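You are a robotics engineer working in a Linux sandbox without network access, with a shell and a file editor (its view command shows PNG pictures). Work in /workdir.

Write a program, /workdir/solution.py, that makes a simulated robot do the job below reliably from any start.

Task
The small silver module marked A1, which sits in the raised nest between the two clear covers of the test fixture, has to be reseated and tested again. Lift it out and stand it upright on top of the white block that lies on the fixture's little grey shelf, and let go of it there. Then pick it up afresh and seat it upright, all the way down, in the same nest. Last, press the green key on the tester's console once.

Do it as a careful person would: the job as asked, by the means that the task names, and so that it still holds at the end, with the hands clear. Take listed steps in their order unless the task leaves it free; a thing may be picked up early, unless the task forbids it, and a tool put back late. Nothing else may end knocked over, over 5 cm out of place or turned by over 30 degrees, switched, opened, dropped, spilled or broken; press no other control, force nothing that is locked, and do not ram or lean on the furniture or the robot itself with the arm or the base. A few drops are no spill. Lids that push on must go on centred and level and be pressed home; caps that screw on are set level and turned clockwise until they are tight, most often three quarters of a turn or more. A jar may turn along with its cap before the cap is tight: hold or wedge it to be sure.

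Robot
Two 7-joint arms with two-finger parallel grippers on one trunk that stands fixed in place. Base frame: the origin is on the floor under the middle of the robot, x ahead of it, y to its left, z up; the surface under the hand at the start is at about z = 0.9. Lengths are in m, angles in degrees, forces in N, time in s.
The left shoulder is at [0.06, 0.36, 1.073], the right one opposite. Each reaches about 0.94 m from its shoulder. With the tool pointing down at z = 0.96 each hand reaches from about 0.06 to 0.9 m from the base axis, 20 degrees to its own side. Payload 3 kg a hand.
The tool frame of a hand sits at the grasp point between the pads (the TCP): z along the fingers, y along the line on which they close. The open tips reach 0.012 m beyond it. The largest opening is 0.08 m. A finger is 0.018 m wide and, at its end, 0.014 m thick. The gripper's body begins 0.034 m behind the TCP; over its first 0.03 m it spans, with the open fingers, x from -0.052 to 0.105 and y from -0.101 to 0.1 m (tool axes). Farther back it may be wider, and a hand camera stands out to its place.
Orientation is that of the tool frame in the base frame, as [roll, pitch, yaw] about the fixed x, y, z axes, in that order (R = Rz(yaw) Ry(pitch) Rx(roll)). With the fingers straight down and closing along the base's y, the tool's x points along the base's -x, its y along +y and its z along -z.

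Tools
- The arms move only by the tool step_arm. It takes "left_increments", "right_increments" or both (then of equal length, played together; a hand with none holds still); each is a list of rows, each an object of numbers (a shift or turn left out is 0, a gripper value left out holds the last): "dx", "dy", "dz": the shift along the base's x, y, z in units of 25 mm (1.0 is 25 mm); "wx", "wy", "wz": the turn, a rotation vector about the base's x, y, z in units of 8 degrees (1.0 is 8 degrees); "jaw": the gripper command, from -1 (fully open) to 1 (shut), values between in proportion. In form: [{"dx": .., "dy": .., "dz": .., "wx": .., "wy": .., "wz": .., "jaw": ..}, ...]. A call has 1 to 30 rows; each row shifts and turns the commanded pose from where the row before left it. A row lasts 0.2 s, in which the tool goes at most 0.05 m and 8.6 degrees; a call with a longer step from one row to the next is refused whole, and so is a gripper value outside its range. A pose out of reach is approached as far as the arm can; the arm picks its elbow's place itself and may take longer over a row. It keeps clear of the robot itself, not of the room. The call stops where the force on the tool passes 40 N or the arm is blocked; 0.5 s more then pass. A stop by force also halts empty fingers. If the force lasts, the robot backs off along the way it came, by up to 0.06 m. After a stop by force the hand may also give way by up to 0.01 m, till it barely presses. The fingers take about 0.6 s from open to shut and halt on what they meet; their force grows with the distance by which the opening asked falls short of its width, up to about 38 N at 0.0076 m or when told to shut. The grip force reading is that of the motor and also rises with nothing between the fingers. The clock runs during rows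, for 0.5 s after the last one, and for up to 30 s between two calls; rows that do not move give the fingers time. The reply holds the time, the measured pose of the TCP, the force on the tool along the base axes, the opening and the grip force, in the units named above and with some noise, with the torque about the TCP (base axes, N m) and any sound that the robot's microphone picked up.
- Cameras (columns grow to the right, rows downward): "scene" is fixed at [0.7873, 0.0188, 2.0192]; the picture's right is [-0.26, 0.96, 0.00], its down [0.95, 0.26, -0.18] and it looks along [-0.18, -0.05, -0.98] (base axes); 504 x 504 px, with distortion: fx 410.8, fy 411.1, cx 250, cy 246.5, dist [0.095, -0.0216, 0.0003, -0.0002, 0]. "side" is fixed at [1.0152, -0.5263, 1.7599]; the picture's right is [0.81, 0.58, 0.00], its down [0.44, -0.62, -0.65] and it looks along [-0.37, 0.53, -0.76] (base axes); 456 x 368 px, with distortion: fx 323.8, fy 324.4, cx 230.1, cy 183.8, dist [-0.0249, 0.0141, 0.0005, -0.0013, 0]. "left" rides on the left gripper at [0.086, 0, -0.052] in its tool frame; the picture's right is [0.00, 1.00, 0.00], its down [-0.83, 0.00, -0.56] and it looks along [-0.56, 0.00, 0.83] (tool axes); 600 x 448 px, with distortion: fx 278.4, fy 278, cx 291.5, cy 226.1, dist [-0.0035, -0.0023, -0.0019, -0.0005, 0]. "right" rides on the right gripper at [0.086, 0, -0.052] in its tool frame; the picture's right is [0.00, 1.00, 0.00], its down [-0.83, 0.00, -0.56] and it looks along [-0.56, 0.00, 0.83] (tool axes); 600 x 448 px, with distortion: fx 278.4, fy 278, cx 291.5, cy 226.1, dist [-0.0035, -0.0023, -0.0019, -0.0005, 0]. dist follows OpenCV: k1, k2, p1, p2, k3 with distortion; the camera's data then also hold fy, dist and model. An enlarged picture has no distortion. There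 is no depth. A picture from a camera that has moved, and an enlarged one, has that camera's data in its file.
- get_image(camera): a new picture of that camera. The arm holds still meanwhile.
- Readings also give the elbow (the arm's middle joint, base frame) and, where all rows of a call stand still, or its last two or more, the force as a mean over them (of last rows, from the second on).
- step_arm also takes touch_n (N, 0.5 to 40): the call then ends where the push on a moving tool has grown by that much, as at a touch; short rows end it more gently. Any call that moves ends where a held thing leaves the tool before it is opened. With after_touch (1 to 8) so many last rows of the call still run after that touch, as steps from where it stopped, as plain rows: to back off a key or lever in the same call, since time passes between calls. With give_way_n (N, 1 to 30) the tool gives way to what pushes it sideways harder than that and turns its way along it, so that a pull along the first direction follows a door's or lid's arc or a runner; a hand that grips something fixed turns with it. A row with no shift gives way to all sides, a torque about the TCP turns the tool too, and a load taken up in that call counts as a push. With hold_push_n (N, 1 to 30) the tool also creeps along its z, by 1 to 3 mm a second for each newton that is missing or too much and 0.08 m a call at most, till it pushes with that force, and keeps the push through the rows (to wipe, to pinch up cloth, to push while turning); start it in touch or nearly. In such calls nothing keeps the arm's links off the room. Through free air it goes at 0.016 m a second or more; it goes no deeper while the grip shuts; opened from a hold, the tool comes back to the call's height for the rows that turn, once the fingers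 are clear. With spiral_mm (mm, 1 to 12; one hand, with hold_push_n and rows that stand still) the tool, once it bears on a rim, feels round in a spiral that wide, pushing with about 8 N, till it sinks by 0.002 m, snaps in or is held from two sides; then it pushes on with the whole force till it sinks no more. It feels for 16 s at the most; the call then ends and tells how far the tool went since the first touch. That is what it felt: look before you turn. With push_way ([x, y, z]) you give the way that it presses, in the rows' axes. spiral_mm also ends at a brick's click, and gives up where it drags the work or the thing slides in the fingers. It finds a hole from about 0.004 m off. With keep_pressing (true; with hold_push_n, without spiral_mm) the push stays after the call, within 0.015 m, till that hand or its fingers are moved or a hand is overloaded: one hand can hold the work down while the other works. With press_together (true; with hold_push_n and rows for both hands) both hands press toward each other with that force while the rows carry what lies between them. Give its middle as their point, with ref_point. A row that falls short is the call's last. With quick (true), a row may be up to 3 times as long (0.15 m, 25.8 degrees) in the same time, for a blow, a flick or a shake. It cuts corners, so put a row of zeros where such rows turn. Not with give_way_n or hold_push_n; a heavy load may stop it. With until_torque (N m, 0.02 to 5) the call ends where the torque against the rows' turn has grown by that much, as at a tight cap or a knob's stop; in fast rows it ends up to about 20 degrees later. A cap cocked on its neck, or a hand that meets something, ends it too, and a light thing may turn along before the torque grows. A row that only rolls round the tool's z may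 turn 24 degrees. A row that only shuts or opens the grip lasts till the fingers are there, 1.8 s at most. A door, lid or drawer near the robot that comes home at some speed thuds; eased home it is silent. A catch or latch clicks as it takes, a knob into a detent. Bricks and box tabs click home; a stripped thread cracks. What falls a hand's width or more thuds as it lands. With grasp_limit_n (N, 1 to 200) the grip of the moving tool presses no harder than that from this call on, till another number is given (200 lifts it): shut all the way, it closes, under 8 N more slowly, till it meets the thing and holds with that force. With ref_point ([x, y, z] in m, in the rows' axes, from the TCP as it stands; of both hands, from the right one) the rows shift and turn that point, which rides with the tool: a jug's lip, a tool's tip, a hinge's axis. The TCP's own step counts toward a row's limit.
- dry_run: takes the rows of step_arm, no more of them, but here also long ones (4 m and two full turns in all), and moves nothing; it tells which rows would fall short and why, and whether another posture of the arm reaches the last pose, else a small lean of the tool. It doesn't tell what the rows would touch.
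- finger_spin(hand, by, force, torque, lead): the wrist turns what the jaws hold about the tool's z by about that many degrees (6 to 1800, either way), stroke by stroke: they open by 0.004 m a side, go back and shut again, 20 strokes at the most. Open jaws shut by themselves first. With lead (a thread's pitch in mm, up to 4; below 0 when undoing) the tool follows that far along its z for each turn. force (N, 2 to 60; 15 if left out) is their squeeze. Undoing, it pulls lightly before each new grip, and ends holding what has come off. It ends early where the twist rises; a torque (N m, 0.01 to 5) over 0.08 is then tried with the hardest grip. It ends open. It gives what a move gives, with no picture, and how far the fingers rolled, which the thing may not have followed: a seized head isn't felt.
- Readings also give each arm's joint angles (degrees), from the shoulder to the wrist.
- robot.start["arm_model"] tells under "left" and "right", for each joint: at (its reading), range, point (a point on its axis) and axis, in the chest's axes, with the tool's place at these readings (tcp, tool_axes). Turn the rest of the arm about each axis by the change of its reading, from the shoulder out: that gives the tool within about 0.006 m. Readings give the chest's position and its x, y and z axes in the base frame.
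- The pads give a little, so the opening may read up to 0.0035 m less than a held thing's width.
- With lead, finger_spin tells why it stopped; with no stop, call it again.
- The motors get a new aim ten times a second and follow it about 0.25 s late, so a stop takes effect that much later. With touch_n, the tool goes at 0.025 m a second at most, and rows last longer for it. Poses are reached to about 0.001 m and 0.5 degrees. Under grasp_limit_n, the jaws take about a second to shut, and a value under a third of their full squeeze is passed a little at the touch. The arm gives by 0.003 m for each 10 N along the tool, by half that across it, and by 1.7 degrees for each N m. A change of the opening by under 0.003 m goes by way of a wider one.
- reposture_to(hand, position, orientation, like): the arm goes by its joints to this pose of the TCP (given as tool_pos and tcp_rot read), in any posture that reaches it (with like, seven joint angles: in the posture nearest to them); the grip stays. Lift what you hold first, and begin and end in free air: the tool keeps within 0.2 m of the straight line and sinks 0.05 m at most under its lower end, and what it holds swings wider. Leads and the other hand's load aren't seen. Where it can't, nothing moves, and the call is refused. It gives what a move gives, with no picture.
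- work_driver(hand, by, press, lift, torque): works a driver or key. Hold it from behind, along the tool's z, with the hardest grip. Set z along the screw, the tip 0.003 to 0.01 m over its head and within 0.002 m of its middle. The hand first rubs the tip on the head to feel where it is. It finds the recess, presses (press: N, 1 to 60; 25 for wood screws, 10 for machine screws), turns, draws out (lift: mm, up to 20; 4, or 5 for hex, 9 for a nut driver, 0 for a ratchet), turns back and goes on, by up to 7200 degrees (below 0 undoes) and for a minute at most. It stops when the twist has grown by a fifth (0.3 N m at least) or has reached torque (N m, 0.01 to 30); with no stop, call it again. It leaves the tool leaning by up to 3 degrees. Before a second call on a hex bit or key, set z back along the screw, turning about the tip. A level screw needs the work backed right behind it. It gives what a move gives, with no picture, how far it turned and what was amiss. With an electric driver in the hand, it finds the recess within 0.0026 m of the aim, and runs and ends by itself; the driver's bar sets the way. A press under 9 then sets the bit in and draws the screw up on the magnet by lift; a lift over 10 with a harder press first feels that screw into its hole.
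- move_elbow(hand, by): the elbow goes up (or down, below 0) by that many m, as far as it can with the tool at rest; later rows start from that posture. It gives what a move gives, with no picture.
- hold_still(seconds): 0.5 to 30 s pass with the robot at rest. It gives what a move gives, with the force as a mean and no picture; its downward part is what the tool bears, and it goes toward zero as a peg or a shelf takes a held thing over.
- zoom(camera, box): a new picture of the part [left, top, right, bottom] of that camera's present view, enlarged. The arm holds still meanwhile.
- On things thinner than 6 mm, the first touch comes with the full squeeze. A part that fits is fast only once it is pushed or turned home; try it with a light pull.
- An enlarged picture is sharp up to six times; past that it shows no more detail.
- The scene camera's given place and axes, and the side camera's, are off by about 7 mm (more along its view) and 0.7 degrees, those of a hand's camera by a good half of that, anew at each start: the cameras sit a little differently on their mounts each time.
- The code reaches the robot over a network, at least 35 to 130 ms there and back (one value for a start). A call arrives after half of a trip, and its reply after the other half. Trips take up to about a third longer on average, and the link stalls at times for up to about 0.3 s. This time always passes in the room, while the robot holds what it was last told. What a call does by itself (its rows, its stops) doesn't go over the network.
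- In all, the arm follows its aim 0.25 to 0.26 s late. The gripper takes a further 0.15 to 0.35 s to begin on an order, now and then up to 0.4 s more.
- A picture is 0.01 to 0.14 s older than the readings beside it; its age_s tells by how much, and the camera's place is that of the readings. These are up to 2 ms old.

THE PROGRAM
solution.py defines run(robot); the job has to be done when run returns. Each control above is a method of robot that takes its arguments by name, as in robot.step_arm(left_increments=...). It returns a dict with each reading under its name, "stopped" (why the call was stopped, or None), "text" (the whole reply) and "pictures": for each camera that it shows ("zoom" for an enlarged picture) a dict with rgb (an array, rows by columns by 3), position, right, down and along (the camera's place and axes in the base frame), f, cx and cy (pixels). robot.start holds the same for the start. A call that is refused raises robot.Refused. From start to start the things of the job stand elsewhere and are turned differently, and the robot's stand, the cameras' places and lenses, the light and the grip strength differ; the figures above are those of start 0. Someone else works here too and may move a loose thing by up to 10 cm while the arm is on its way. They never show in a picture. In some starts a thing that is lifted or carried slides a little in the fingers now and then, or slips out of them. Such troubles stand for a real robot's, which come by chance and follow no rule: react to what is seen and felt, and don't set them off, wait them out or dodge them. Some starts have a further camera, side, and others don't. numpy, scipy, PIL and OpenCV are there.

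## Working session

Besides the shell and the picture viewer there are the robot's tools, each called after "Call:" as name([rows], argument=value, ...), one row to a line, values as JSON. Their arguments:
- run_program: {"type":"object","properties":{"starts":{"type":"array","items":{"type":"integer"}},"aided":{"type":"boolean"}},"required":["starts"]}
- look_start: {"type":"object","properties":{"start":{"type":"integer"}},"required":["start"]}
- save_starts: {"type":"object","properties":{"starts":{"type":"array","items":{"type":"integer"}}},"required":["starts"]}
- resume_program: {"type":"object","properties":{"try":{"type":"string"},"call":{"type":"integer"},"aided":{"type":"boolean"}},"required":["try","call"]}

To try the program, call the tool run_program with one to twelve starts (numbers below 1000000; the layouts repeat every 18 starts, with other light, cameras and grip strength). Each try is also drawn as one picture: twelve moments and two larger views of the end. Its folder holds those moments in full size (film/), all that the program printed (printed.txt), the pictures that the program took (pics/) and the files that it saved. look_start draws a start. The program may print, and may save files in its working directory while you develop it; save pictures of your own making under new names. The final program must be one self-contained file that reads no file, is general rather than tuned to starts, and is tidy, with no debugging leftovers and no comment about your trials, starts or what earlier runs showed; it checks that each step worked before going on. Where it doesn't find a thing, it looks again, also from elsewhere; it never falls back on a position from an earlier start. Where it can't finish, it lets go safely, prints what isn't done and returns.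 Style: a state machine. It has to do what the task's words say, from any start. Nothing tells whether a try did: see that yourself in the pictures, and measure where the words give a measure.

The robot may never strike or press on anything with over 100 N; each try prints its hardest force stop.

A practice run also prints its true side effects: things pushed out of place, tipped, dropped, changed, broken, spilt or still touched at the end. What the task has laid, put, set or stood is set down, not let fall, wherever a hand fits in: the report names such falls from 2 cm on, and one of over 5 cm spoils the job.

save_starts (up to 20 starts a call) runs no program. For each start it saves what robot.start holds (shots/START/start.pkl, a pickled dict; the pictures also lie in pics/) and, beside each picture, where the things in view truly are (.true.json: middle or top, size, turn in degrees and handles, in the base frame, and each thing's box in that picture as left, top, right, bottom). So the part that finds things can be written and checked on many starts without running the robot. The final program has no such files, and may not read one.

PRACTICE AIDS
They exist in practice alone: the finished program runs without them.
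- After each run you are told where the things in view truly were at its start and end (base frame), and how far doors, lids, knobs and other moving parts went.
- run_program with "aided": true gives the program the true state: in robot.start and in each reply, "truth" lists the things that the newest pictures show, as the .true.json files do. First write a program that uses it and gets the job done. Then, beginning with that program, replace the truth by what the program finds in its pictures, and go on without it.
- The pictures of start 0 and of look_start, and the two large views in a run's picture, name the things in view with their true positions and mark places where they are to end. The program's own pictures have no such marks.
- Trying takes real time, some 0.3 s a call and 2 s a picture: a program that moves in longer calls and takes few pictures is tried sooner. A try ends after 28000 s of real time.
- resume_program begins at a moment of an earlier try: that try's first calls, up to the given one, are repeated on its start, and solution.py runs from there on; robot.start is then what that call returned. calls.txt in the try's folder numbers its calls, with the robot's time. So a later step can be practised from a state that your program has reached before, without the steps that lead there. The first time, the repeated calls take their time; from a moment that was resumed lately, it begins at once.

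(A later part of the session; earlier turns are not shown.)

Call:
run_program(starts=[54009,54010,54011,54012,54013,54014,54015,54016,54017])

```text
start 54009: the program ran to its end; ended at 125 s after 76 calls; force stops 0; side effects: none; picture: runs/028_start54009/film.png
truly, at the start (base frame, m): small silver module middle [0.848, -0.329, 0.96], turned 90.0 degrees; white setting block middle [0.649, -0.18, 0.964], turned 90.0 degrees; green test key middle [0.792, 0.315, 0.963], slid to -0.0 (shut 0.0, open 0.004); yellow insulation key middle [0.792, 0.211, 0.963], slid to -0.0 (shut 0.0, open 0.004); small silver module middle [0.648, 0.217, 0.918], turned 88.0 degrees; blue program key middle [0.792, 0.263, 0.963], slid to -0.0 (shut 0.0, open 0.004); small silver module middle [0.588, 0.217, 0.918], turned 87.0 degrees; white reset key middle [0.792, 0.159, 0.963], slid to -0.0 (shut 0.0, open 0.004); red emergency stop middle [0.797, 0.094, 0.986], slid to 0.0 (shut 0.0, open 0.008); small silver module middle [0.648, 0.272, 0.918], turned 90.0 degrees; small silver module middle [0.588, 0.272, 0.918], turned 89.0 degrees; small silver module middle [0.648, 0.327, 0.918], turned 92.0 degrees; small silver module middle [0.588, 0.327, 0.918], turned 91.0 degrees; black module tray middle [0.618, 0.3, 0.906], turned 90.0 degrees; test voltage dial middle [0.858, 0.236, 0.965], turned to 45.0 degrees (shut 0.0, open 90.0); small silver module middle [0.588, 0.382, 0.918], turned 93.0 degrees
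truly, at the end (base frame, m): small silver module middle [0.847, -0.329, 0.96], turned 90.0 degrees; white setting block middle [0.649, -0.18, 0.964], turned 90.0 degrees; green test key middle [0.792, 0.315, 0.963], slid to -0.0 (shut 0.0, open 0.004); small silver module middle [0.588, 0.382, 0.918], turned 93.0 degrees; small silver module middle [0.588, 0.327, 0.918], turned 91.0 degrees; small silver module middle [0.588, 0.272, 0.918], turned 89.0 degrees; small silver module middle [0.648, 0.327, 0.918], turned 92.0 degrees; small silver module middle [0.648, 0.272, 0.918], turned 90.0 degrees; black module tray middle [0.618, 0.3, 0.906], turned 90.0 degrees; small silver module middle [0.588, 0.217, 0.918], turned 87.0 degrees; green circuit board middle [0.589, 0.481, 0.91], turned 93.0 degrees; small silver module middle [0.648, 0.217, 0.918], turned 88.0 degrees; blue program key middle [0.792, 0.263, 0.963], slid to -0.0 (shut 0.0, open 0.004); right clamp lever middle [0.765, -0.08, 0.957], turned to -0.0 degrees (shut 0.0, open 59.0); green circuit board middle [0.589, 0.555, 0.91], turned 94.0 degrees; yellow insulation key middle [0.792, 0.211, 0.963], slid to -0.0 (shut 0.0, open 0.004)
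truly, parts that move: green test key slides from 0 (shut) to 4 (open) mm: -0 at the start, -0 to 4 on the way, -0 at the end; yellow insulation key slides from 0 (shut) to 4 (open) mm: -0 at the start, -0 to -0 on the way, -0 at the end; blue program key slides from 0 (shut) to 4 (open) mm: -0 at the start, -0 to -0 on the way, -0 at the end; white reset key slides from 0 (shut) to 4 (open) mm: -0 at the start, -0 to -0 on the way, -0 at the end; red emergency stop slides from 0 (shut) to 8 (open) mm: 0 at the start, 0 to 0 on the way, 0 at the end; test voltage dial turns from 0 (shut) to 90 (open) degrees: 45 at the start, 45 to 45 on the way, 45 at the end; right clamp lever turns from 0 (shut) to 59 (open) degrees: -0 at the start, -0 to -0 on the way, -0 at the end; programming cover turns from 0 (shut) to 100 (open) degrees: -0 at the start, -0 to -0 on the way, -0 at the end
The module is reseated and the green key pressed.

start 54010: the program ran to its end; ended at 130 s after 75 calls; force stops 0; side effects: none; picture: runs/028_start54010/film.png
truly, at the start (base frame, m): small silver module middle [0.848, -0.329, 0.96], turned 90.0 degrees; white setting block middle [0.649, -0.179, 0.964], turned 90.0 degrees; green test key middle [0.792, 0.315, 0.963], slid to -0.0 (shut 0.0, open 0.004); right clamp lever middle [0.765, -0.08, 0.957], turned to -0.0 degrees (shut 0.0, open 59.0); insulation test cover middle [0.835, -0.226, 0.932], turned to -0.0 degrees (shut 0.0, open 100.0); right clamp bar middle [0.765, -0.104, 0.917], turned to -1.0 degrees (shut -3.0, open 90.0); small silver module middle [0.642, 0.218, 0.918], turned 87.0 degrees; small silver module middle [0.642, 0.273, 0.918], turned 89.0 degrees; small silver module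 middle [0.642, 0.328, 0.918], turned 91.0 degrees
truly, at the end (base frame, m): small silver module middle [0.847, -0.329, 0.96], turned 90.0 degrees; white setting block middle [0.649, -0.179, 0.964], turned 90.0 degrees; green test key middle [0.792, 0.315, 0.963], slid to -0.0 (shut 0.0, open 0.004); small silver module middle [0.642, 0.383, 0.918], turned 93.0 degrees; small silver module middle [0.642, 0.328, 0.918], turned 91.0 degrees; small silver module middle [0.642, 0.273, 0.918], turned 89.0 degrees; small silver module middle [0.702, 0.328, 0.918], turned 92.0 degrees; black module tray middle [0.672, 0.3, 0.906], turned 90.0 degrees; small silver module middle [0.642, 0.218, 0.918], turned 87.0 degrees; green circuit board middle [0.643, 0.481, 0.91], turned 93.0 degrees; small silver module middle [0.702, 0.273, 0.918], turned 90.0 degrees; blue program key middle [0.792, 0.263, 0.963], slid to -0.0 (shut 0.0, open 0.004); small silver module middle [0.702, 0.218, 0.918], turned 88.0 degrees; yellow insulation key middle [0.792, 0.211, 0.963], slid to -0.0 (shut 0.0, open 0.004); green circuit board middle [0.643, 0.555, 0.91], turned 94.0 degrees; blue board tray middle [0.672, 0.555, 0.904], turned 90.0 degrees
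truly, parts that move: green test key slides from 0 (shut) to 4 (open) mm: -0 at the start, -0 to 4 on the way, -0 at the end; right clamp lever turns from 0 (shut) to 59 (open) degrees: -0 at the start, -0 to -0 on the way, -0 at the end; insulation test cover turns from 0 (shut) to 100 (open) degrees: -0 at the start, -0 to -0 on the way, -0 at the end; right clamp bar turns from -3 (shut) to 90 (open) degrees: -1 at the start, -1 to -1 on the way, -1 at the end; blue program key slides from 0 (shut) to 4 (open) mm: -0 at the start, -0 to -0 on the way, -0 at the end; yellow insulation key slides from 0 (shut) to 4 (open) mm: -0 at the start, -0 to -0 on the way, -0 at the end; programming cover turns from 0 (shut) to 100 (open) degrees: -0 at the start, -0 to -0 on the way, -0 at the end; test probe slides from 0 (shut) to 12 (open) mm: -0 at the start, -0 to -0 on the way, -0 at the end
The module is reseated and the green key pressed.

start 54011: the program ran to its end; ended at 127 s after 71 calls; force stops 0; side effects: none; picture: runs/028_start54011/film.png
truly, at the start (base frame, m): small silver module middle [0.898, -0.329, 0.96], turned 90.0 degrees; white setting block middle [0.699, -0.179, 0.964], turned 90.0 degrees; green test key middle [0.842, 0.315, 0.963], slid to -0.0 (shut 0.0, open 0.004); small silver module middle [0.655, 0.189, 0.918], turned 87.0 degrees; small silver module middle [0.655, 0.244, 0.918], turned 89.0 degrees; small silver module middle [0.655, 0.299, 0.918], turned 91.0 degrees; small silver module middle [0.655, 0.354, 0.918], turned 93.0 degrees; black module tray middle [0.685, 0.271, 0.906], turned 90.0 degrees; small silver module middle [0.715, 0.189, 0.918], turned 88.0 degrees; small silver module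 middle [0.715, 0.244, 0.918], turned 90.0 degrees; small silver module middle [0.715, 0.299, 0.918], turned 92.0 degrees
truly, at the end (base frame, m): small silver module middle [0.897, -0.329, 0.96], turned 90.0 degrees; white setting block middle [0.699, -0.179, 0.964], turned 90.0 degrees; green test key middle [0.842, 0.315, 0.963], slid to -0.0 (shut 0.0, open 0.004); small silver module middle [0.655, 0.354, 0.918], turned 93.0 degrees; small silver module middle [0.655, 0.299, 0.918], turned 91.0 degrees; small silver module middle [0.655, 0.244, 0.918], turned 89.0 degrees; green circuit board middle [0.656, 0.452, 0.91], turned 93.0 degrees; small silver module middle [0.715, 0.299, 0.918], turned 92.0 degrees; black module tray middle [0.685, 0.271, 0.906], turned 90.0 degrees; small silver module middle [0.655, 0.189, 0.918], turned 87.0 degrees; small silver module middle [0.715, 0.244, 0.918], turned 90.0 degrees; green circuit board middle [0.656, 0.526, 0.91], turned 94.0 degrees; blue board tray middle [0.685, 0.526, 0.904], turned 90.0 degrees; small silver module middle [0.715, 0.189, 0.918], turned 88.0 degrees; green circuit board middle [0.714, 0.526, 0.91], turned 91.0 degrees; blue program key middle [0.842, 0.263, 0.963], slid to -0.0 (shut 0.0, open 0.004)
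truly, parts that move: green test key slides from 0 (shut) to 4 (open) mm: -0 at the start, -0 to 4 on the way, -0 at the end; blue program key slides from 0 (shut) to 4 (open) mm: -0 at the start, -0 to -0 on the way, -0 at the end; insulation test cover turns from 0 (shut) to 100 (open) degrees: -0 at the start, -0 to -0 on the way, -0 at the end; programming cover turns from 0 (shut) to 100 (open) degrees: -0 at the start, -0 to -0 on the way, -0 at the end; test probe slides from 0 (shut) to 12 (open) mm: -0 at the start, -0 to -0 on the way, -0 at the end; left clamp bar turns from -3 (shut) to 90 (open) degrees: -1.7 at the start, -1.7 to -1.7 on the way, -1.7 at the end; left clamp lever turns from 0 (shut) to 59 (open) degrees: -0 at the start, -0 to -0 on the way, -0 at the end; right clamp bar turns from -3 (shut) to 90 (open) degrees: -1 at the start, -1 to -1 on the way, -1 at the end
The module is reseated and the green key pressed.

start 54012: the program ran to its end; ended at 132 s after 78 calls; force stops 0; side effects: none; picture: runs/028_start54012/film.png
truly, at the start (base frame, m): small silver module middle [0.898, -0.329, 0.96], turned 90.0 degrees; white setting block middle [0.699, -0.18, 0.964], turned 90.0 degrees; green test key middle [0.842, 0.315, 0.963], slid to -0.0 (shut 0.0, open 0.004); small silver module middle [0.699, 0.217, 0.918], turned 87.0 degrees
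truly, at the end (base frame, m): small silver module middle [0.897, -0.331, 0.96], turned 90.0 degrees; white setting block middle [0.699, -0.18, 0.964], turned 90.0 degrees; green test key middle [0.842, 0.315, 0.963], slid to -0.0 (shut 0.0, open 0.004); small silver module middle [0.699, 0.382, 0.918], turned 93.0 degrees; small silver module middle [0.699, 0.327, 0.918], turned 91.0 degrees; small silver module middle [0.699, 0.272, 0.918], turned 89.0 degrees; small silver module middle [0.699, 0.217, 0.918], turned 87.0 degrees; green circuit board middle [0.7, 0.481, 0.91], turned 93.0 degrees; black module tray middle [0.729, 0.3, 0.906], turned 90.0 degrees; small silver module middle [0.759, 0.327, 0.918], turned 92.0 degrees; small silver module middle [0.759, 0.272, 0.918], turned 90.0 degrees; small silver module middle [0.759, 0.217, 0.918], turned 88.0 degrees; blue program key middle [0.842, 0.263, 0.963], slid to -0.0 (shut 0.0, open 0.004); green circuit board middle [0.7, 0.555, 0.91], turned 94.0 degrees; yellow insulation key middle [0.842, 0.211, 0.963], slid to -0.0 (shut 0.0, open 0.004); blue board tray middle [0.729, 0.555, 0.904], turned 90.0 degrees
truly, parts that move: green test key slides from 0 (shut) to 4 (open) mm: -0 at the start, -0 to 4 on the way, -0 at the end; blue program key slides from 0 (shut) to 4 (open) mm: -0 at the start, -0 to -0 on the way, -0 at the end; yellow insulation key slides from 0 (shut) to 4 (open) mm: -0 at the start, -0 to -0 on the way, -0 at the end; insulation test cover turns from 0 (shut) to 100 (open) degrees: -0 at the start, -0 to -0 on the way, -0 at the end; test probe slides from 0 (shut) to 12 (open) mm: -0 at the start, -0 to -0 on the way, -0 at the end; programming cover turns from 0 (shut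) to 100 (open) degrees: -0 at the start, -0 to -0 on the way, -0 at the end; right clamp bar turns from -3 (shut) to 90 (open) degrees: -1 at the start, -1 to -1 on the way, -1 at the end; right clamp lever turns from 0 (shut) to 59 (open) degrees: -0 at the start, -0 to -0 on the way, -0 at the end
The module is reseated and the green key pressed.

start 54013: the program ran to its end; ended at 121 s after 71 calls; force stops 0; side effects: none; picture: runs/028_start54013/film.png
truly, at the start (base frame, m): small silver module middle [0.848, -0.329, 0.96], turned 90.0 degrees; white setting block middle [0.649, -0.18, 0.964], turned 90.0 degrees; green test key middle [0.792, 0.315, 0.963], slid to -0.0 (shut 0.0, open 0.004); small silver module middle [0.635, 0.217, 0.918], turned 87.0 degrees; small silver module middle [0.635, 0.272, 0.918], turned 89.0 degrees; small silver module middle [0.635, 0.327, 0.918], turned 91.0 degrees; small silver module middle [0.635, 0.382, 0.918], turned 93.0 degrees; small silver module middle [0.695, 0.217, 0.918], turned 88.0 degrees; black module tray middle [0.665, 0.3, 0.906], turned 90.0 degrees; small silver module middle [0.695, 0.272, 0.918], turned 90.0 degrees; small silver module middle [0.695, 0.327, 0.918], turned 92.0 degrees; right clamp lever middle [0.765, -0.08, 0.957], turned to -0.0 degrees (shut 0.0, open 59.0); yellow insulation key middle [0.792, 0.211, 0.963], slid to -0.0 (shut 0.0, open 0.004); blue program key middle [0.792, 0.263, 0.963], slid to -0.0 (shut 0.0, open 0.004); white reset key middle [0.792, 0.159, 0.963], slid to -0.0 (shut 0.0, open 0.004); right clamp bar middle [0.765, -0.104, 0.917], turned to -1.0 degrees (shut -3.0, open 90.0)
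truly, at the end (base frame, m): small silver module middle [0.847, -0.33, 0.96], turned 90.0 degrees; white setting block middle [0.649, -0.18, 0.964], turned 90.0 degrees; green test key middle [0.792, 0.315, 0.963], slid to -0.0 (shut 0.0, open 0.004); small silver module middle [0.635, 0.382, 0.918], turned 93.0 degrees; small silver module middle [0.635, 0.327, 0.918], turned 91.0 degrees; small silver module middle [0.635, 0.272, 0.918], turned 89.0 degrees; small silver module middle [0.695, 0.327, 0.918], turned 92.0 degrees; black module tray middle [0.665, 0.3, 0.906], turned 90.0 degrees; green circuit board middle [0.636, 0.481, 0.91], turned 93.0 degrees; small silver module middle [0.635, 0.217, 0.918], turned 87.0 degrees; small silver module middle [0.695, 0.272, 0.918], turned 90.0 degrees; blue program key middle [0.792, 0.263, 0.963], slid to -0.0 (shut 0.0, open 0.004); small silver module middle [0.695, 0.217, 0.918], turned 88.0 degrees; green circuit board middle [0.636, 0.555, 0.91], turned 94.0 degrees; right clamp lever middle [0.765, -0.08, 0.957], turned to -0.0 degrees (shut 0.0, open 59.0); yellow insulation key middle [0.792, 0.211, 0.963], slid to -0.0 (shut 0.0, open 0.004)
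truly, parts that move: green test key slides from 0 (shut) to 4 (open) mm: -0 at the start, -0 to 4 on the way, -0 at the end; right clamp lever turns from 0 (shut) to 59 (open) degrees: -0 at the start, -0 to -0 on the way, -0 at the end; yellow insulation key slides from 0 (shut) to 4 (open) mm: -0 at the start, -0 to -0 on the way, -0 at the end; blue program key slides from 0 (shut) to 4 (open) mm: -0 at the start, -0 to -0 on the way, -0 at the end; white reset key slides from 0 (shut) to 4 (open) mm: -0 at the start, -0 to -0 on the way, -0 at the end; right clamp bar turns from -3 (shut) to 90 (open) degrees: -1 at the start, -1 to -1 on the way, -1 at the end; programming cover turns from 0 (shut) to 100 (open) degrees: -0 at the start, -0 to -0 on the way, -0 at the end; insulation test cover turns from 0 (shut) to 100 (open) degrees: -0 at the start, -0 to -0 on the way, -0 at the end
The module is reseated and the green key pressed.

start 54014: the program ran to its end; ended at 121 s after 71 calls; force stops 0; side effects: none; picture: runs/028_start54014/film.png
truly, at the start (base frame, m): small silver module middle [0.848, -0.329, 0.96], turned 90.0 degrees; white setting block middle [0.649, -0.179, 0.964], turned 90.0 degrees; green test key middle [0.792, 0.315, 0.963], slid to -0.0 (shut 0.0, open 0.004); small silver module middle [0.605, 0.305, 0.918], turned 91.0 degrees; small silver module middle [0.605, 0.36, 0.918], turned 93.0 degrees; small silver module middle [0.605, 0.25, 0.918], turned 89.0 degrees; small silver module middle [0.665, 0.305, 0.918], turned 92.0 degrees; small silver module middle [0.665, 0.25, 0.918], turned 90.0 degrees; black module tray middle [0.635, 0.277, 0.906], turned 90.0 degrees; small silver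 module middle [0.605, 0.195, 0.918], turned 87.0 degrees; blue program key middle [0.792, 0.263, 0.963], slid to -0.0 (shut 0.0, open 0.004); small silver module middle [0.665, 0.195, 0.918], turned 88.0 degrees; green circuit board middle [0.606, 0.458, 0.91], turned 93.0 degrees; yellow insulation key middle [0.792, 0.211, 0.963], slid to -0.0 (shut 0.0, open 0.004); white reset key middle [0.792, 0.159, 0.963], slid to -0.0 (shut 0.0, open 0.004); right clamp lever middle [0.765, -0.08, 0.957], turned to -0.0 degrees (shut 0.0, open 59.0)
truly, at the end (base frame, m): small silver module middle [0.847, -0.328, 0.96], turned 90.0 degrees; white setting block middle [0.649, -0.179, 0.964], turned 90.0 degrees; green test key middle [0.792, 0.315, 0.963], slid to -0.0 (shut 0.0, open 0.004); small silver module middle [0.605, 0.36, 0.918], turned 93.0 degrees; small silver module middle [0.605, 0.305, 0.918], turned 91.0 degrees; small silver module middle [0.605, 0.25, 0.918], turned 89.0 degrees; small silver module middle [0.665, 0.305, 0.918], turned 92.0 degrees; green circuit board middle [0.606, 0.458, 0.91], turned 93.0 degrees; black module tray middle [0.635, 0.277, 0.906], turned 90.0 degrees; small silver module middle [0.665, 0.25, 0.918], turned 90.0 degrees; small silver module middle [0.605, 0.195, 0.918], turned 87.0 degrees; blue program key middle [0.792, 0.263, 0.963], slid to -0.0 (shut 0.0, open 0.004); green circuit board middle [0.606, 0.532, 0.91], turned 94.0 degrees; small silver module middle [0.665, 0.195, 0.918], turned 88.0 degrees; blue board tray middle [0.635, 0.532, 0.904], turned 90.0 degrees; green circuit board middle [0.664, 0.532, 0.91], turned 91.0 degrees
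truly, parts that move: green test key slides from 0 (shut) to 4 (open) mm: -0 at the start, -0 to 4 on the way, -0 at the end; blue program key slides from 0 (shut) to 4 (open) mm: -0 at the start, -0 to -0 on the way, -0 at the end; yellow insulation key slides from 0 (shut) to 4 (open) mm: -0 at the start, -0 to -0 on the way, -0 at the end; white reset key slides from 0 (shut) to 4 (open) mm: -0 at the start, -0 to -0 on the way, -0 at the end; right clamp lever turns from 0 (shut) to 59 (open) degrees: -0 at the start, -0 to -0 on the way, -0 at the end; insulation test cover turns from 0 (shut) to 100 (open) degrees: -0 at the start, -0 to -0 on the way, -0 at the end; programming cover turns from 0 (shut) to 100 (open) degrees: -0 at the start, -0 to -0 on the way, -0 at the end; test probe slides from 0 (shut) to 12 (open) mm: -0 at the start, -0 to -0 on the way, -0 at the end
The module is reseated and the green key pressed.

start 54015: the program ran to its end; ended at 130 s after 76 calls; force stops 0; side effects: none; picture: runs/028_start54015/film.png
truly, at the start (base frame, m): small silver module middle [0.848, -0.329, 0.96], turned 90.0 degrees; white setting block middle [0.649, -0.18, 0.964], turned 90.0 degrees; green test key middle [0.792, 0.315, 0.963], slid to -0.0 (shut 0.0, open 0.004); small silver module middle [0.605, 0.197, 0.918], turned 87.0 degrees; small silver module middle [0.605, 0.252, 0.918], turned 89.0 degrees; small silver module middle [0.605, 0.307, 0.918], turned 91.0 degrees
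truly, at the end (base frame, m): small silver module middle [0.847, -0.33, 0.96], turned 90.0 degrees; white setting block middle [0.649, -0.18, 0.964], turned 90.0 degrees; green test key middle [0.792, 0.315, 0.963], slid to -0.0 (shut 0.0, open 0.004); small silver module middle [0.605, 0.362, 0.918], turned 93.0 degrees; small silver module middle [0.605, 0.307, 0.918], turned 91.0 degrees; small silver module middle [0.605, 0.252, 0.918], turned 89.0 degrees; small silver module middle [0.665, 0.307, 0.918], turned 92.0 degrees; green circuit board middle [0.606, 0.461, 0.91], turned 93.0 degrees; black module tray middle [0.635, 0.28, 0.906], turned 90.0 degrees; small silver module middle [0.665, 0.252, 0.918], turned 90.0 degrees; small silver module middle [0.605, 0.197, 0.918], turned 87.0 degrees; small silver module middle [0.665, 0.197, 0.918], turned 88.0 degrees; blue program key middle [0.792, 0.263, 0.963], slid to -0.0 (shut 0.0, open 0.004); green circuit board middle [0.606, 0.535, 0.91], turned 94.0 degrees; blue board tray middle [0.635, 0.535, 0.904], turned 90.0 degrees; green circuit board middle [0.664, 0.535, 0.91], turned 91.0 degrees
truly, parts that move: green test key slides from 0 (shut) to 4 (open) mm: -0 at the start, -0 to 4 on the way, -0 at the end; blue program key slides from 0 (shut) to 4 (open) mm: -0 at the start, -0 to -0 on the way, -0 at the end; programming cover turns from 0 (shut) to 100 (open) degrees: -0 at the start, -0 to -0 on the way, -0 at the end; insulation test cover turns from 0 (shut) to 100 (open) degrees: -0 at the start, -0 to -0 on the way, -0 at the end; test probe slides from 0 (shut) to 12 (open) mm: -0 at the start, -0 to -0 on the way, -0 at the end; left clamp bar turns from -3 (shut) to 90 (open)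 degrees: -1.7 at the start, -1.7 to -1.7 on the way, -1.7 at the end; left clamp lever turns from 0 (shut) to 59 (open) degrees: -0 at the start, -0 to -0 on the way, -0 at the end; insulation test pin bed slides from 0 (shut) to 2 (open) mm: -0 at the start, -0 to -0 on the way, -0 at the end
The module is reseated and the green key pressed.

start 54016: the program ran to its end; ended at 124 s after 75 calls; force stops 0; side effects: none; picture: runs/028_start54016/film.png
truly, at the start (base frame, m): small silver module middle [0.898, -0.329, 0.96], turned 90.0 degrees; white setting block middle [0.699, -0.179, 0.964], turned 90.0 degrees; green test key middle [0.842, 0.315, 0.963], slid to -0.0 (shut 0.0, open 0.004); small silver module middle [0.687, 0.218, 0.918], turned 87.0 degrees; small silver module middle [0.687, 0.273, 0.918], turned 89.0 degrees; small silver module middle [0.687, 0.328, 0.918], turned 91.0 degrees; small silver module middle [0.747, 0.218, 0.918], turned 88.0 degrees; small silver module middle [0.687, 0.383, 0.918], turned 93.0 degrees; black module tray middle [0.717, 0.3, 0.906], turned 90.0 degrees; small silver module middle [0.747, 0.273, 0.918], turned 90.0 degrees; small silver module middle [0.747, 0.328, 0.918], turned 92.0 degrees
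truly, at the end (base frame, m): small silver module middle [0.897, -0.329, 0.96], turned 90.0 degrees; white setting block middle [0.699, -0.179, 0.964], turned 90.0 degrees; green test key middle [0.842, 0.315, 0.963], slid to -0.0 (shut 0.0, open 0.004); small silver module middle [0.687, 0.383, 0.918], turned 93.0 degrees; small silver module middle [0.687, 0.328, 0.918], turned 91.0 degrees; small silver module middle [0.687, 0.273, 0.918], turned 89.0 degrees; green circuit board middle [0.688, 0.481, 0.91], turned 93.0 degrees; small silver module middle [0.687, 0.218, 0.918], turned 87.0 degrees; small silver module middle [0.747, 0.328, 0.918], turned 92.0 degrees; black module tray middle [0.717, 0.3, 0.906], turned 90.0 degrees; small silver module middle [0.747, 0.273, 0.918], turned 90.0 degrees; small silver module middle [0.747, 0.218, 0.918], turned 88.0 degrees; green circuit board middle [0.688, 0.555, 0.91], turned 94.0 degrees; blue program key middle [0.842, 0.263, 0.963], slid to -0.0 (shut 0.0, open 0.004); blue board tray middle [0.717, 0.555, 0.904], turned 90.0 degrees; yellow insulation key middle [0.842, 0.211, 0.963], slid to -0.0 (shut 0.0, open 0.004)
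truly, parts that move: green test key slides from 0 (shut) to 4 (open) mm: -0 at the start, -0 to 4 on the way, -0 at the end; blue program key slides from 0 (shut) to 4 (open) mm: -0 at the start, -0 to -0 on the way, -0 at the end; yellow insulation key slides from 0 (shut) to 4 (open) mm: -0 at the start, -0 to -0 on the way, -0 at the end; programming cover turns from 0 (shut) to 100 (open) degrees: -0 at the start, -0 to -0 on the way, -0 at the end; insulation test cover turns from 0 (shut) to 100 (open) degrees: -0 at the start, -0 to -0 on the way, -0 at the end; test probe slides from 0 (shut) to 12 (open) mm: -0 at the start, -0 to -0 on the way, -0 at the end; left clamp bar turns from -3 (shut) to 90 (open) degrees: -1.7 at the start, -1.7 to -1.7 on the way, -1.7 at the end; left clamp lever turns from 0 (shut) to 59 (open) degrees: -0 at the start, -0 to -0 on the way, -0 at the end
The module is reseated and the green key pressed.

start 54017: the program ran to its end; ended at 135 s after 75 calls; force stops 0; side effects: none; picture: runs/028_start54017/film.png
truly, at the start (base frame, m): small silver module middle [0.848, -0.279, 0.96], turned 90.0 degrees; white setting block middle [0.645, -0.151, 0.964], turned 92.0 degrees; green test key middle [0.792, 0.365, 0.963], slid to -0.0 (shut 0.0, open 0.004); right clamp lever middle [0.765, -0.03, 0.957], turned to -0.0 degrees (shut 0.0, open 59.0); small silver module middle [0.655, 0.268, 0.918], turned 87.0 degrees; small silver module middle [0.655, 0.323, 0.918], turned 89.0 degrees; right clamp bar middle [0.765, -0.054, 0.917], turned to -1.0 degrees (shut -3.0, open 90.0); small silver module middle [0.655, 0.378, 0.918], turned 91.0 degrees; insulation test cover middle [0.835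, -0.176, 0.932], turned to -0.0 degrees (shut 0.0, open 100.0); small silver module middle [0.715, 0.268, 0.918], turned 88.0 degrees; black module tray middle [0.685, 0.35, 0.906], turned 90.0 degrees; small silver module middle [0.715, 0.323, 0.918], turned 90.0 degrees; small silver module middle [0.655, 0.433, 0.918], turned 93.0 degrees; steel earthing plate middle [0.82, -0.065, 0.921], turned 90.0 degrees; small silver module middle [0.715, 0.378, 0.918], turned 92.0 degrees; yellow insulation key middle [0.792, 0.261, 0.963], slid to -0.0 (shut 0.0, open 0.004)
truly, at the end (base frame, m): small silver module middle [0.847, -0.278, 0.96], turned 90.0 degrees; white setting block middle [0.645, -0.151, 0.964], turned 92.0 degrees; green test key middle [0.792, 0.365, 0.963], slid to -0.0 (shut 0.0, open 0.004); right clamp lever middle [0.765, -0.03, 0.957], turned to -0.0 degrees (shut 0.0, open 59.0); small silver module middle [0.655, 0.378, 0.918], turned 91.0 degrees; small silver module middle [0.655, 0.323, 0.918], turned 89.0 degrees; small silver module middle [0.655, 0.433, 0.918], turned 93.0 degrees; right clamp bar middle [0.765, -0.054, 0.917], turned to -1.0 degrees (shut -3.0, open 90.0); small silver module middle [0.655, 0.268, 0.918], turned 87.0 degrees; black module tray middle [0.685, 0.35, 0.906], turned 90.0 degrees; small silver module middle [0.715, 0.378, 0.918], turned 92.0 degrees; small silver module middle [0.715, 0.323, 0.918], turned 90.0 degrees; blue program key middle [0.792, 0.313, 0.963], slid to -0.0 (shut 0.0, open 0.004); insulation test cover middle [0.835, -0.176, 0.932], turned to -0.0 degrees (shut 0.0, open 100.0); small silver module middle [0.715, 0.268, 0.918], turned 88.0 degrees; yellow insulation key middle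 [0.792, 0.261, 0.963], slid to -0.0 (shut 0.0, open 0.004)
truly, parts that move: green test key slides from 0 (shut) to 4 (open) mm: -0 at the start, -0 to 4 on the way, -0 at the end; right clamp lever turns from 0 (shut) to 59 (open) degrees: -0 at the start, -0 to -0 on the way, -0 at the end; right clamp bar turns from -3 (shut) to 90 (open) degrees: -1 at the start, -1 to -1 on the way, -1 at the end; insulation test cover turns from 0 (shut) to 100 (open) degrees: -0 at the start, -0 to -0 on the way, -0 at the end; yellow insulation key slides from 0 (shut) to 4 (open) mm: -0 at the start, -0 to -0 on the way, -0 at the end; blue program key slides from 0 (shut) to 4 (open) mm: -0 at the start, -0 to -0 on the way, -0 at the end; programming cover turns from 0 (shut) to 100 (open) degrees: -0 at the start, -0 to -0 on the way, -0 at the end; test probe slides from 0 (shut) to 12 (open) mm: -0 at the start, -0 to -0 on the way, -0 at the end
The module is reseated and the green key pressed.
```

```bash
cd /workdir && for d in runs/027_* runs/028_*; do echo "== $d: $(wc -l < $d/calls.txt) calls; $(cat $d/printed.txt | tr '\n' '|')"; done; ls runs/028_start54017 runs/028_start54017/pics; cat runs/028_start54017/calls.txt | cut -c1-150
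```

```text
== runs/027_start54000: 68 calls; The module is reseated and the green key pressed.|
== runs/027_start54001: 75 calls; The module is reseated and the green key pressed.|
== runs/027_start54002: 75 calls; The module is reseated and the green key pressed.|
== runs/027_start54003: 209 calls; The module slipped out of the fingers.|The module slipped out of the fingers.|The fingers did not get the module.|LET_GO was cut short: the arm fell short|The module is reseated and the green key pressed.|
== runs/027_start54004: 77 calls; The module is reseated and the green key pressed.|
== runs/027_start54005: 102 calls; The module slipped out of the fingers.|The module is reseated and the green key pressed.|
== runs/027_start54006: 73 calls; The module is reseated and the green key pressed.|
== runs/027_start54007: 77 calls; The module is reseated and the green key pressed.|
== runs/027_start54008: 77 calls; The module is reseated and the green key pressed.|
== runs/028_start54009: 76 calls; The module is reseated and the green key pressed.|
== runs/028_start54010: 75 calls; The module is reseated and the green key pressed.|
== runs/028_start54011: 71 calls; The module is reseated and the green key pressed.|
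== runs/028_start54012: 78 calls; The module is reseated and the green key pressed.|
== runs/028_start54013: 71 calls; The module is reseated and the green key pressed.|
== runs/028_start54014: 71 calls; The module is reseated and the green key pressed.|
== runs/028_start54015: 76 calls; The module is reseated and the green key pressed.|
== runs/028_start54016: 75 calls; The module is reseated and the green key pressed.|
== runs/028_start54017: 75 calls; The module is reseated and the green key pressed.|
runs/028_start54017:
calls.txt
film
film.png
pics
printed.txt
solution.py

runs/028_start54017/pics:
000_left.json
000_left.png
000_right.json
000_right.png
000_scene.json
000_scene.png
000_side.json
000_side.png
002_zoom.json
002_zoom.png
006_zoom.json
006_zoom.png
009_zoom.json
009_zoom.png
013_zoom.json
013_zoom.png
017_zoom.json
017_zoom.png
020_zoom.json
020_zoom.png
024_zoom.json
024_zoom.png
027_zoom.json
027_zoom.png
032_zoom.json
032_zoom.png
044_zoom.json
044_zoom.png
045_zoom.json
045_zoom.png
052_zoom.json
052_zoom.png
057_zoom.json
057_zoom.png
069_zoom.json
069_zoom.png
077_zoom.json
077_zoom.png
082_zoom.json
082_zoom.png
085_zoom.json
085_zoom.png
088_zoom.json
088_zoom.png
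1 1.6 s step_arm
2 1.6 s zoom
3 4.0 s dry_run
4 6.6 s step_arm
5 6.6 s zoom
6 7.3 s dry_run
7 11.1 s step_arm
8 11.2 s zoom
9 12.0 s dry_run
10 14.3 s step_arm
11 14.4 s zoom
12 15.0 s dry_run
13 18.9 s step_arm
14 19.0 s zoom
15 19.6 s dry_run
16 21.5 s step_arm
17 21.6 s zoom
18 22.2 s dry_run
19 24.6 s step_arm
20 24.6 s zoom
21 25.9 s dry_run
22 28.3 s step_arm
23 28.3 s zoom
24 31.2 s dry_run
25 33.4 s step_arm
26 35.5 s step_arm
27 35.6 s zoom
28 37.7 s step_arm
29 38.9 s step_arm
30 40.0 s step_arm
31 41.2 s step_arm
32 45.0 s step_arm
33 47.1 s step_arm
34 48.7 s step_arm
35 52.6 s step_arm
36 52.7 s zoom
37 53.3 s zoom
38 53.4 s dry_run
39 54.7 s step_arm
40 56.8 s step_arm
41 58.8 s step_arm
42 60.7 s step_arm
43 60.8 s zoom
44 61.6 s dry_run
45 62.7 s step_arm
46 64.2 s step_arm
47 64.3 s zoom
48 66.4 s step_arm
49 67.5 s step_arm
50 68.7 s step_arm
51 69.8 s step_arm
52 73.4 s step_arm
53 75.3 s step_arm
54 76.7 s step_arm
55 80.7 s step_arm
56 80.7 s zoom
57 81.5 s dry_run
58 82.6 s step_arm
59 84.8 s step_arm
60 99.0 s step_arm
61 101.0 s step_arm
62 102.7 s step_arm
63 102.8 s zoom
64 109.5 s step_arm
65 112.0 s step_arm
66 113.2 s step_arm
67 113.2 s zoom
68 116.5 s step_arm
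69 116.5 s zoom
70 122.7 s step_arm
71 122.8 s zoom
72 127.5 s step_arm
73 130.8 s step_arm
74 132.3 s step_arm
75 135.3 s step_arm
```

View /workdir/runs/028_start54017/film.png

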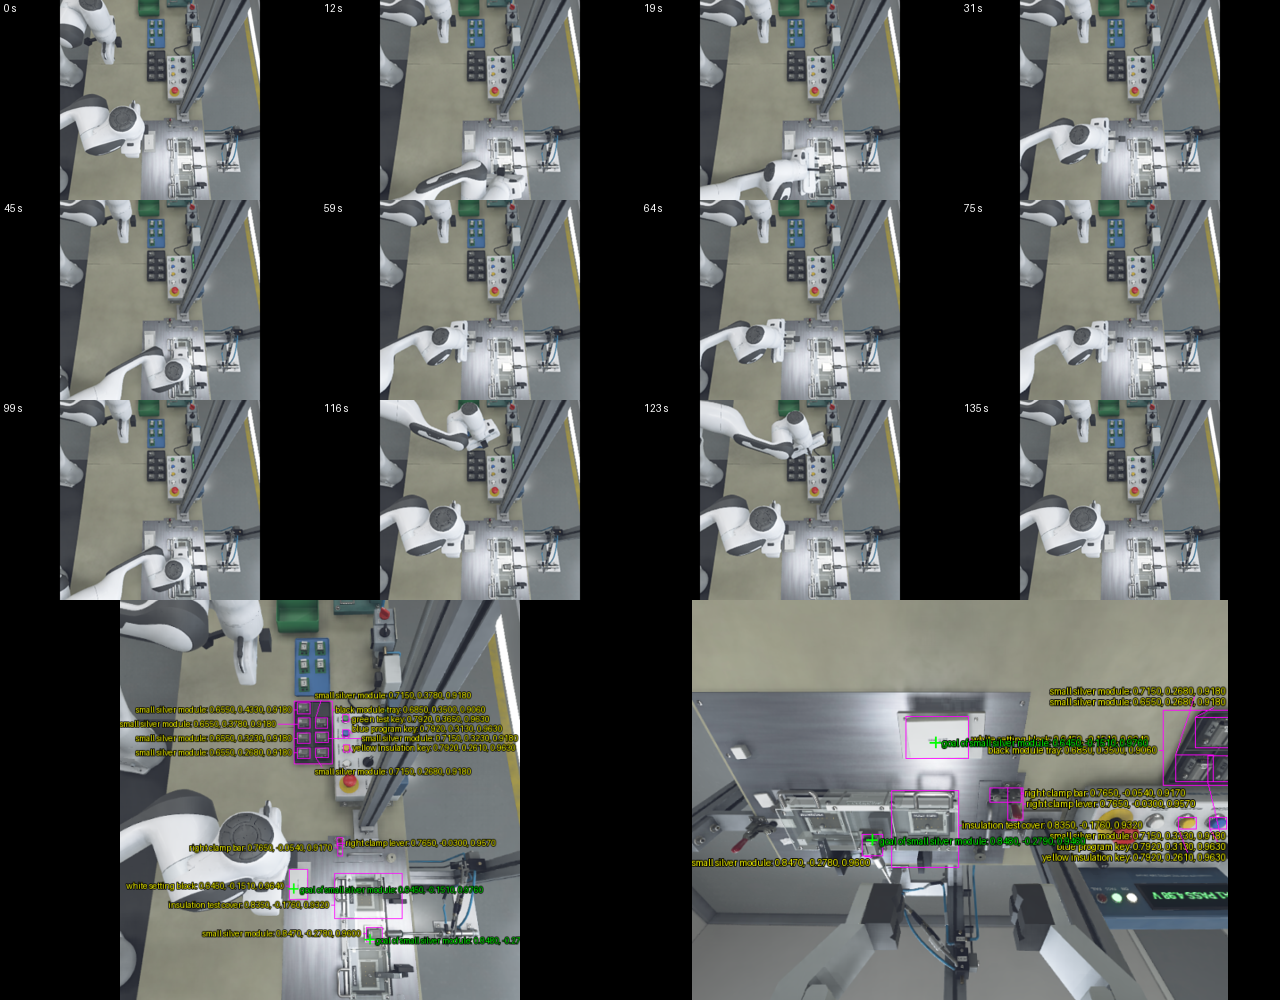

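```bash
cd /workdir && cat > /tmp/m.py <<'EOF'
import glob, json, numpy as np
from PIL import Image, ImageDraw
runs = ['runs/027_start54008'] + sorted(glob.glob('runs/028_*'))
W, H = 200, 150
rows = []
for d in runs:
    pics = sorted(glob.glob(d + '/pics/*_zoom.png'))
    rows.append((d, pics[-8:-2]))
sheet = Image.new('RGB', (W * 6, H * len(rows)))
for r, (d, pics) in enumerate(rows):
    for c, p in enumerate(pics):
        im = Image.open(p).convert('RGB').resize((W, H), Image.LANCZOS)
        ImageDraw.Draw(im).text((2, 2), d[-5:] + ' ' + p.split('/')[-1][:3], fill=(255, 255, 0))
        sheet.paste(im, (c * W, r * H))
sheet.save('/tmp/last10.png')
EOF
python3 /tmp/m.py; for d in runs/028_*; do cmp $d/solution.py solution.py; done; cmp runs/027_start54000/solution.py solution.py; echo compared
```

```text
compared
```

View /tmp/last10.png

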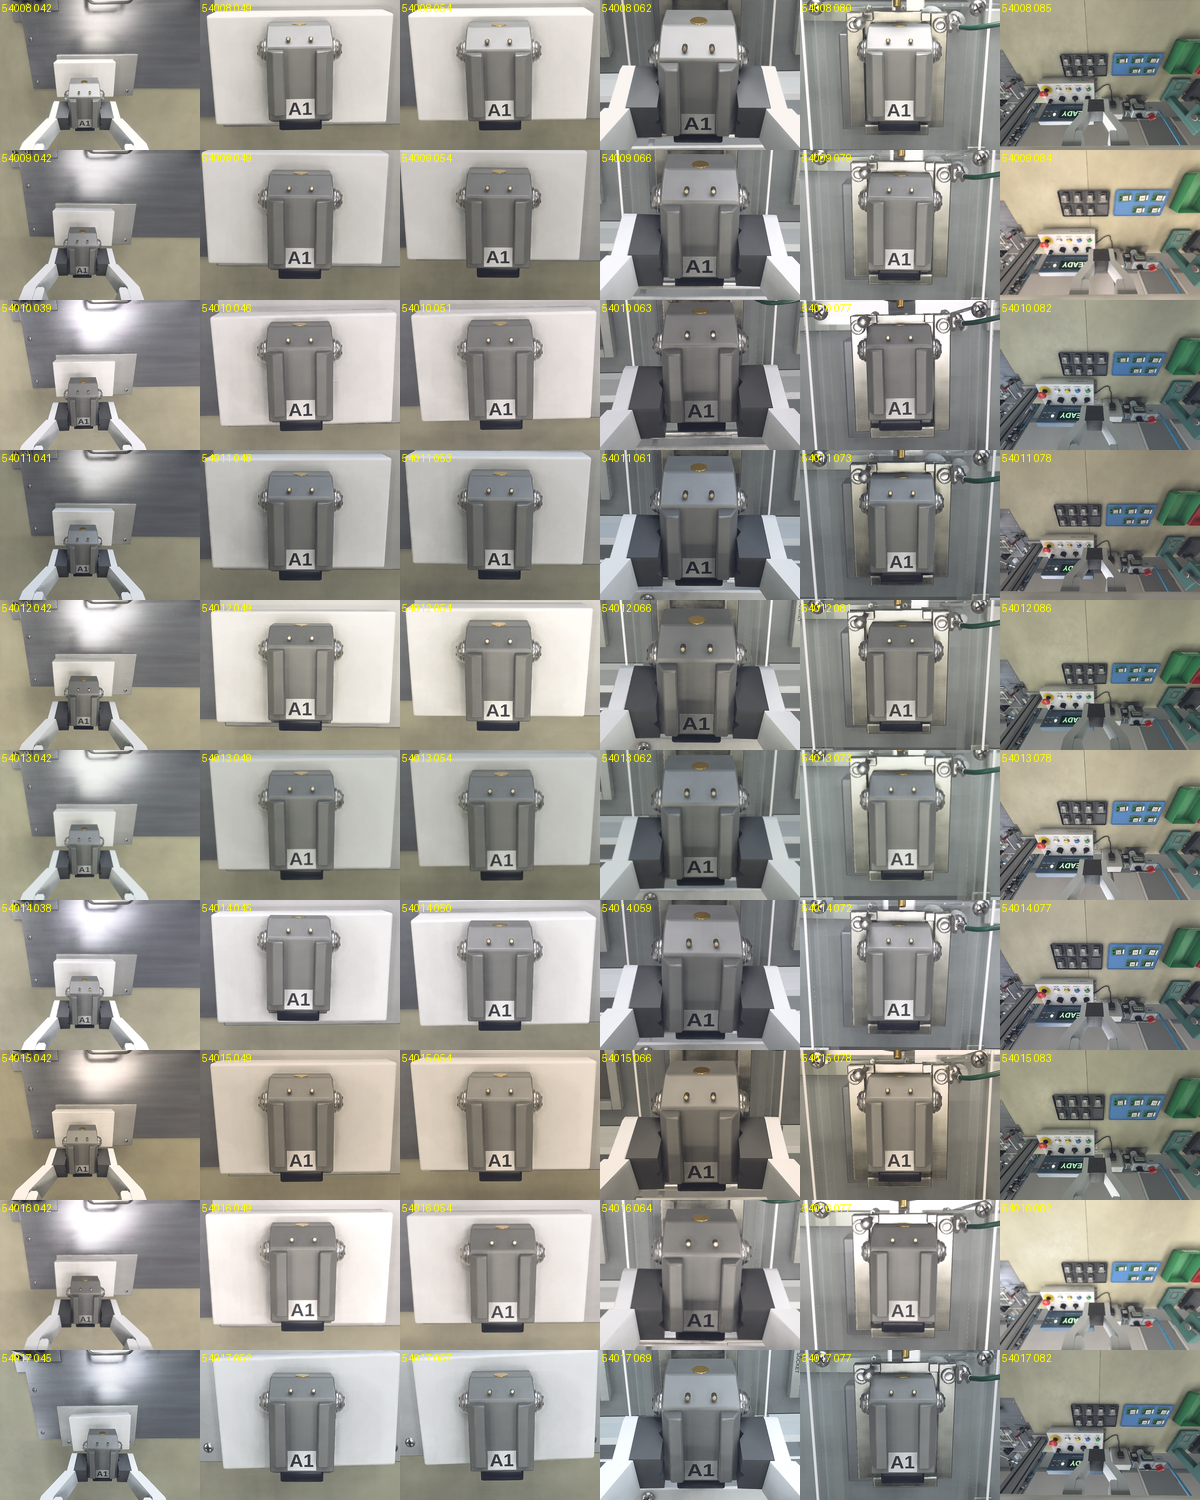

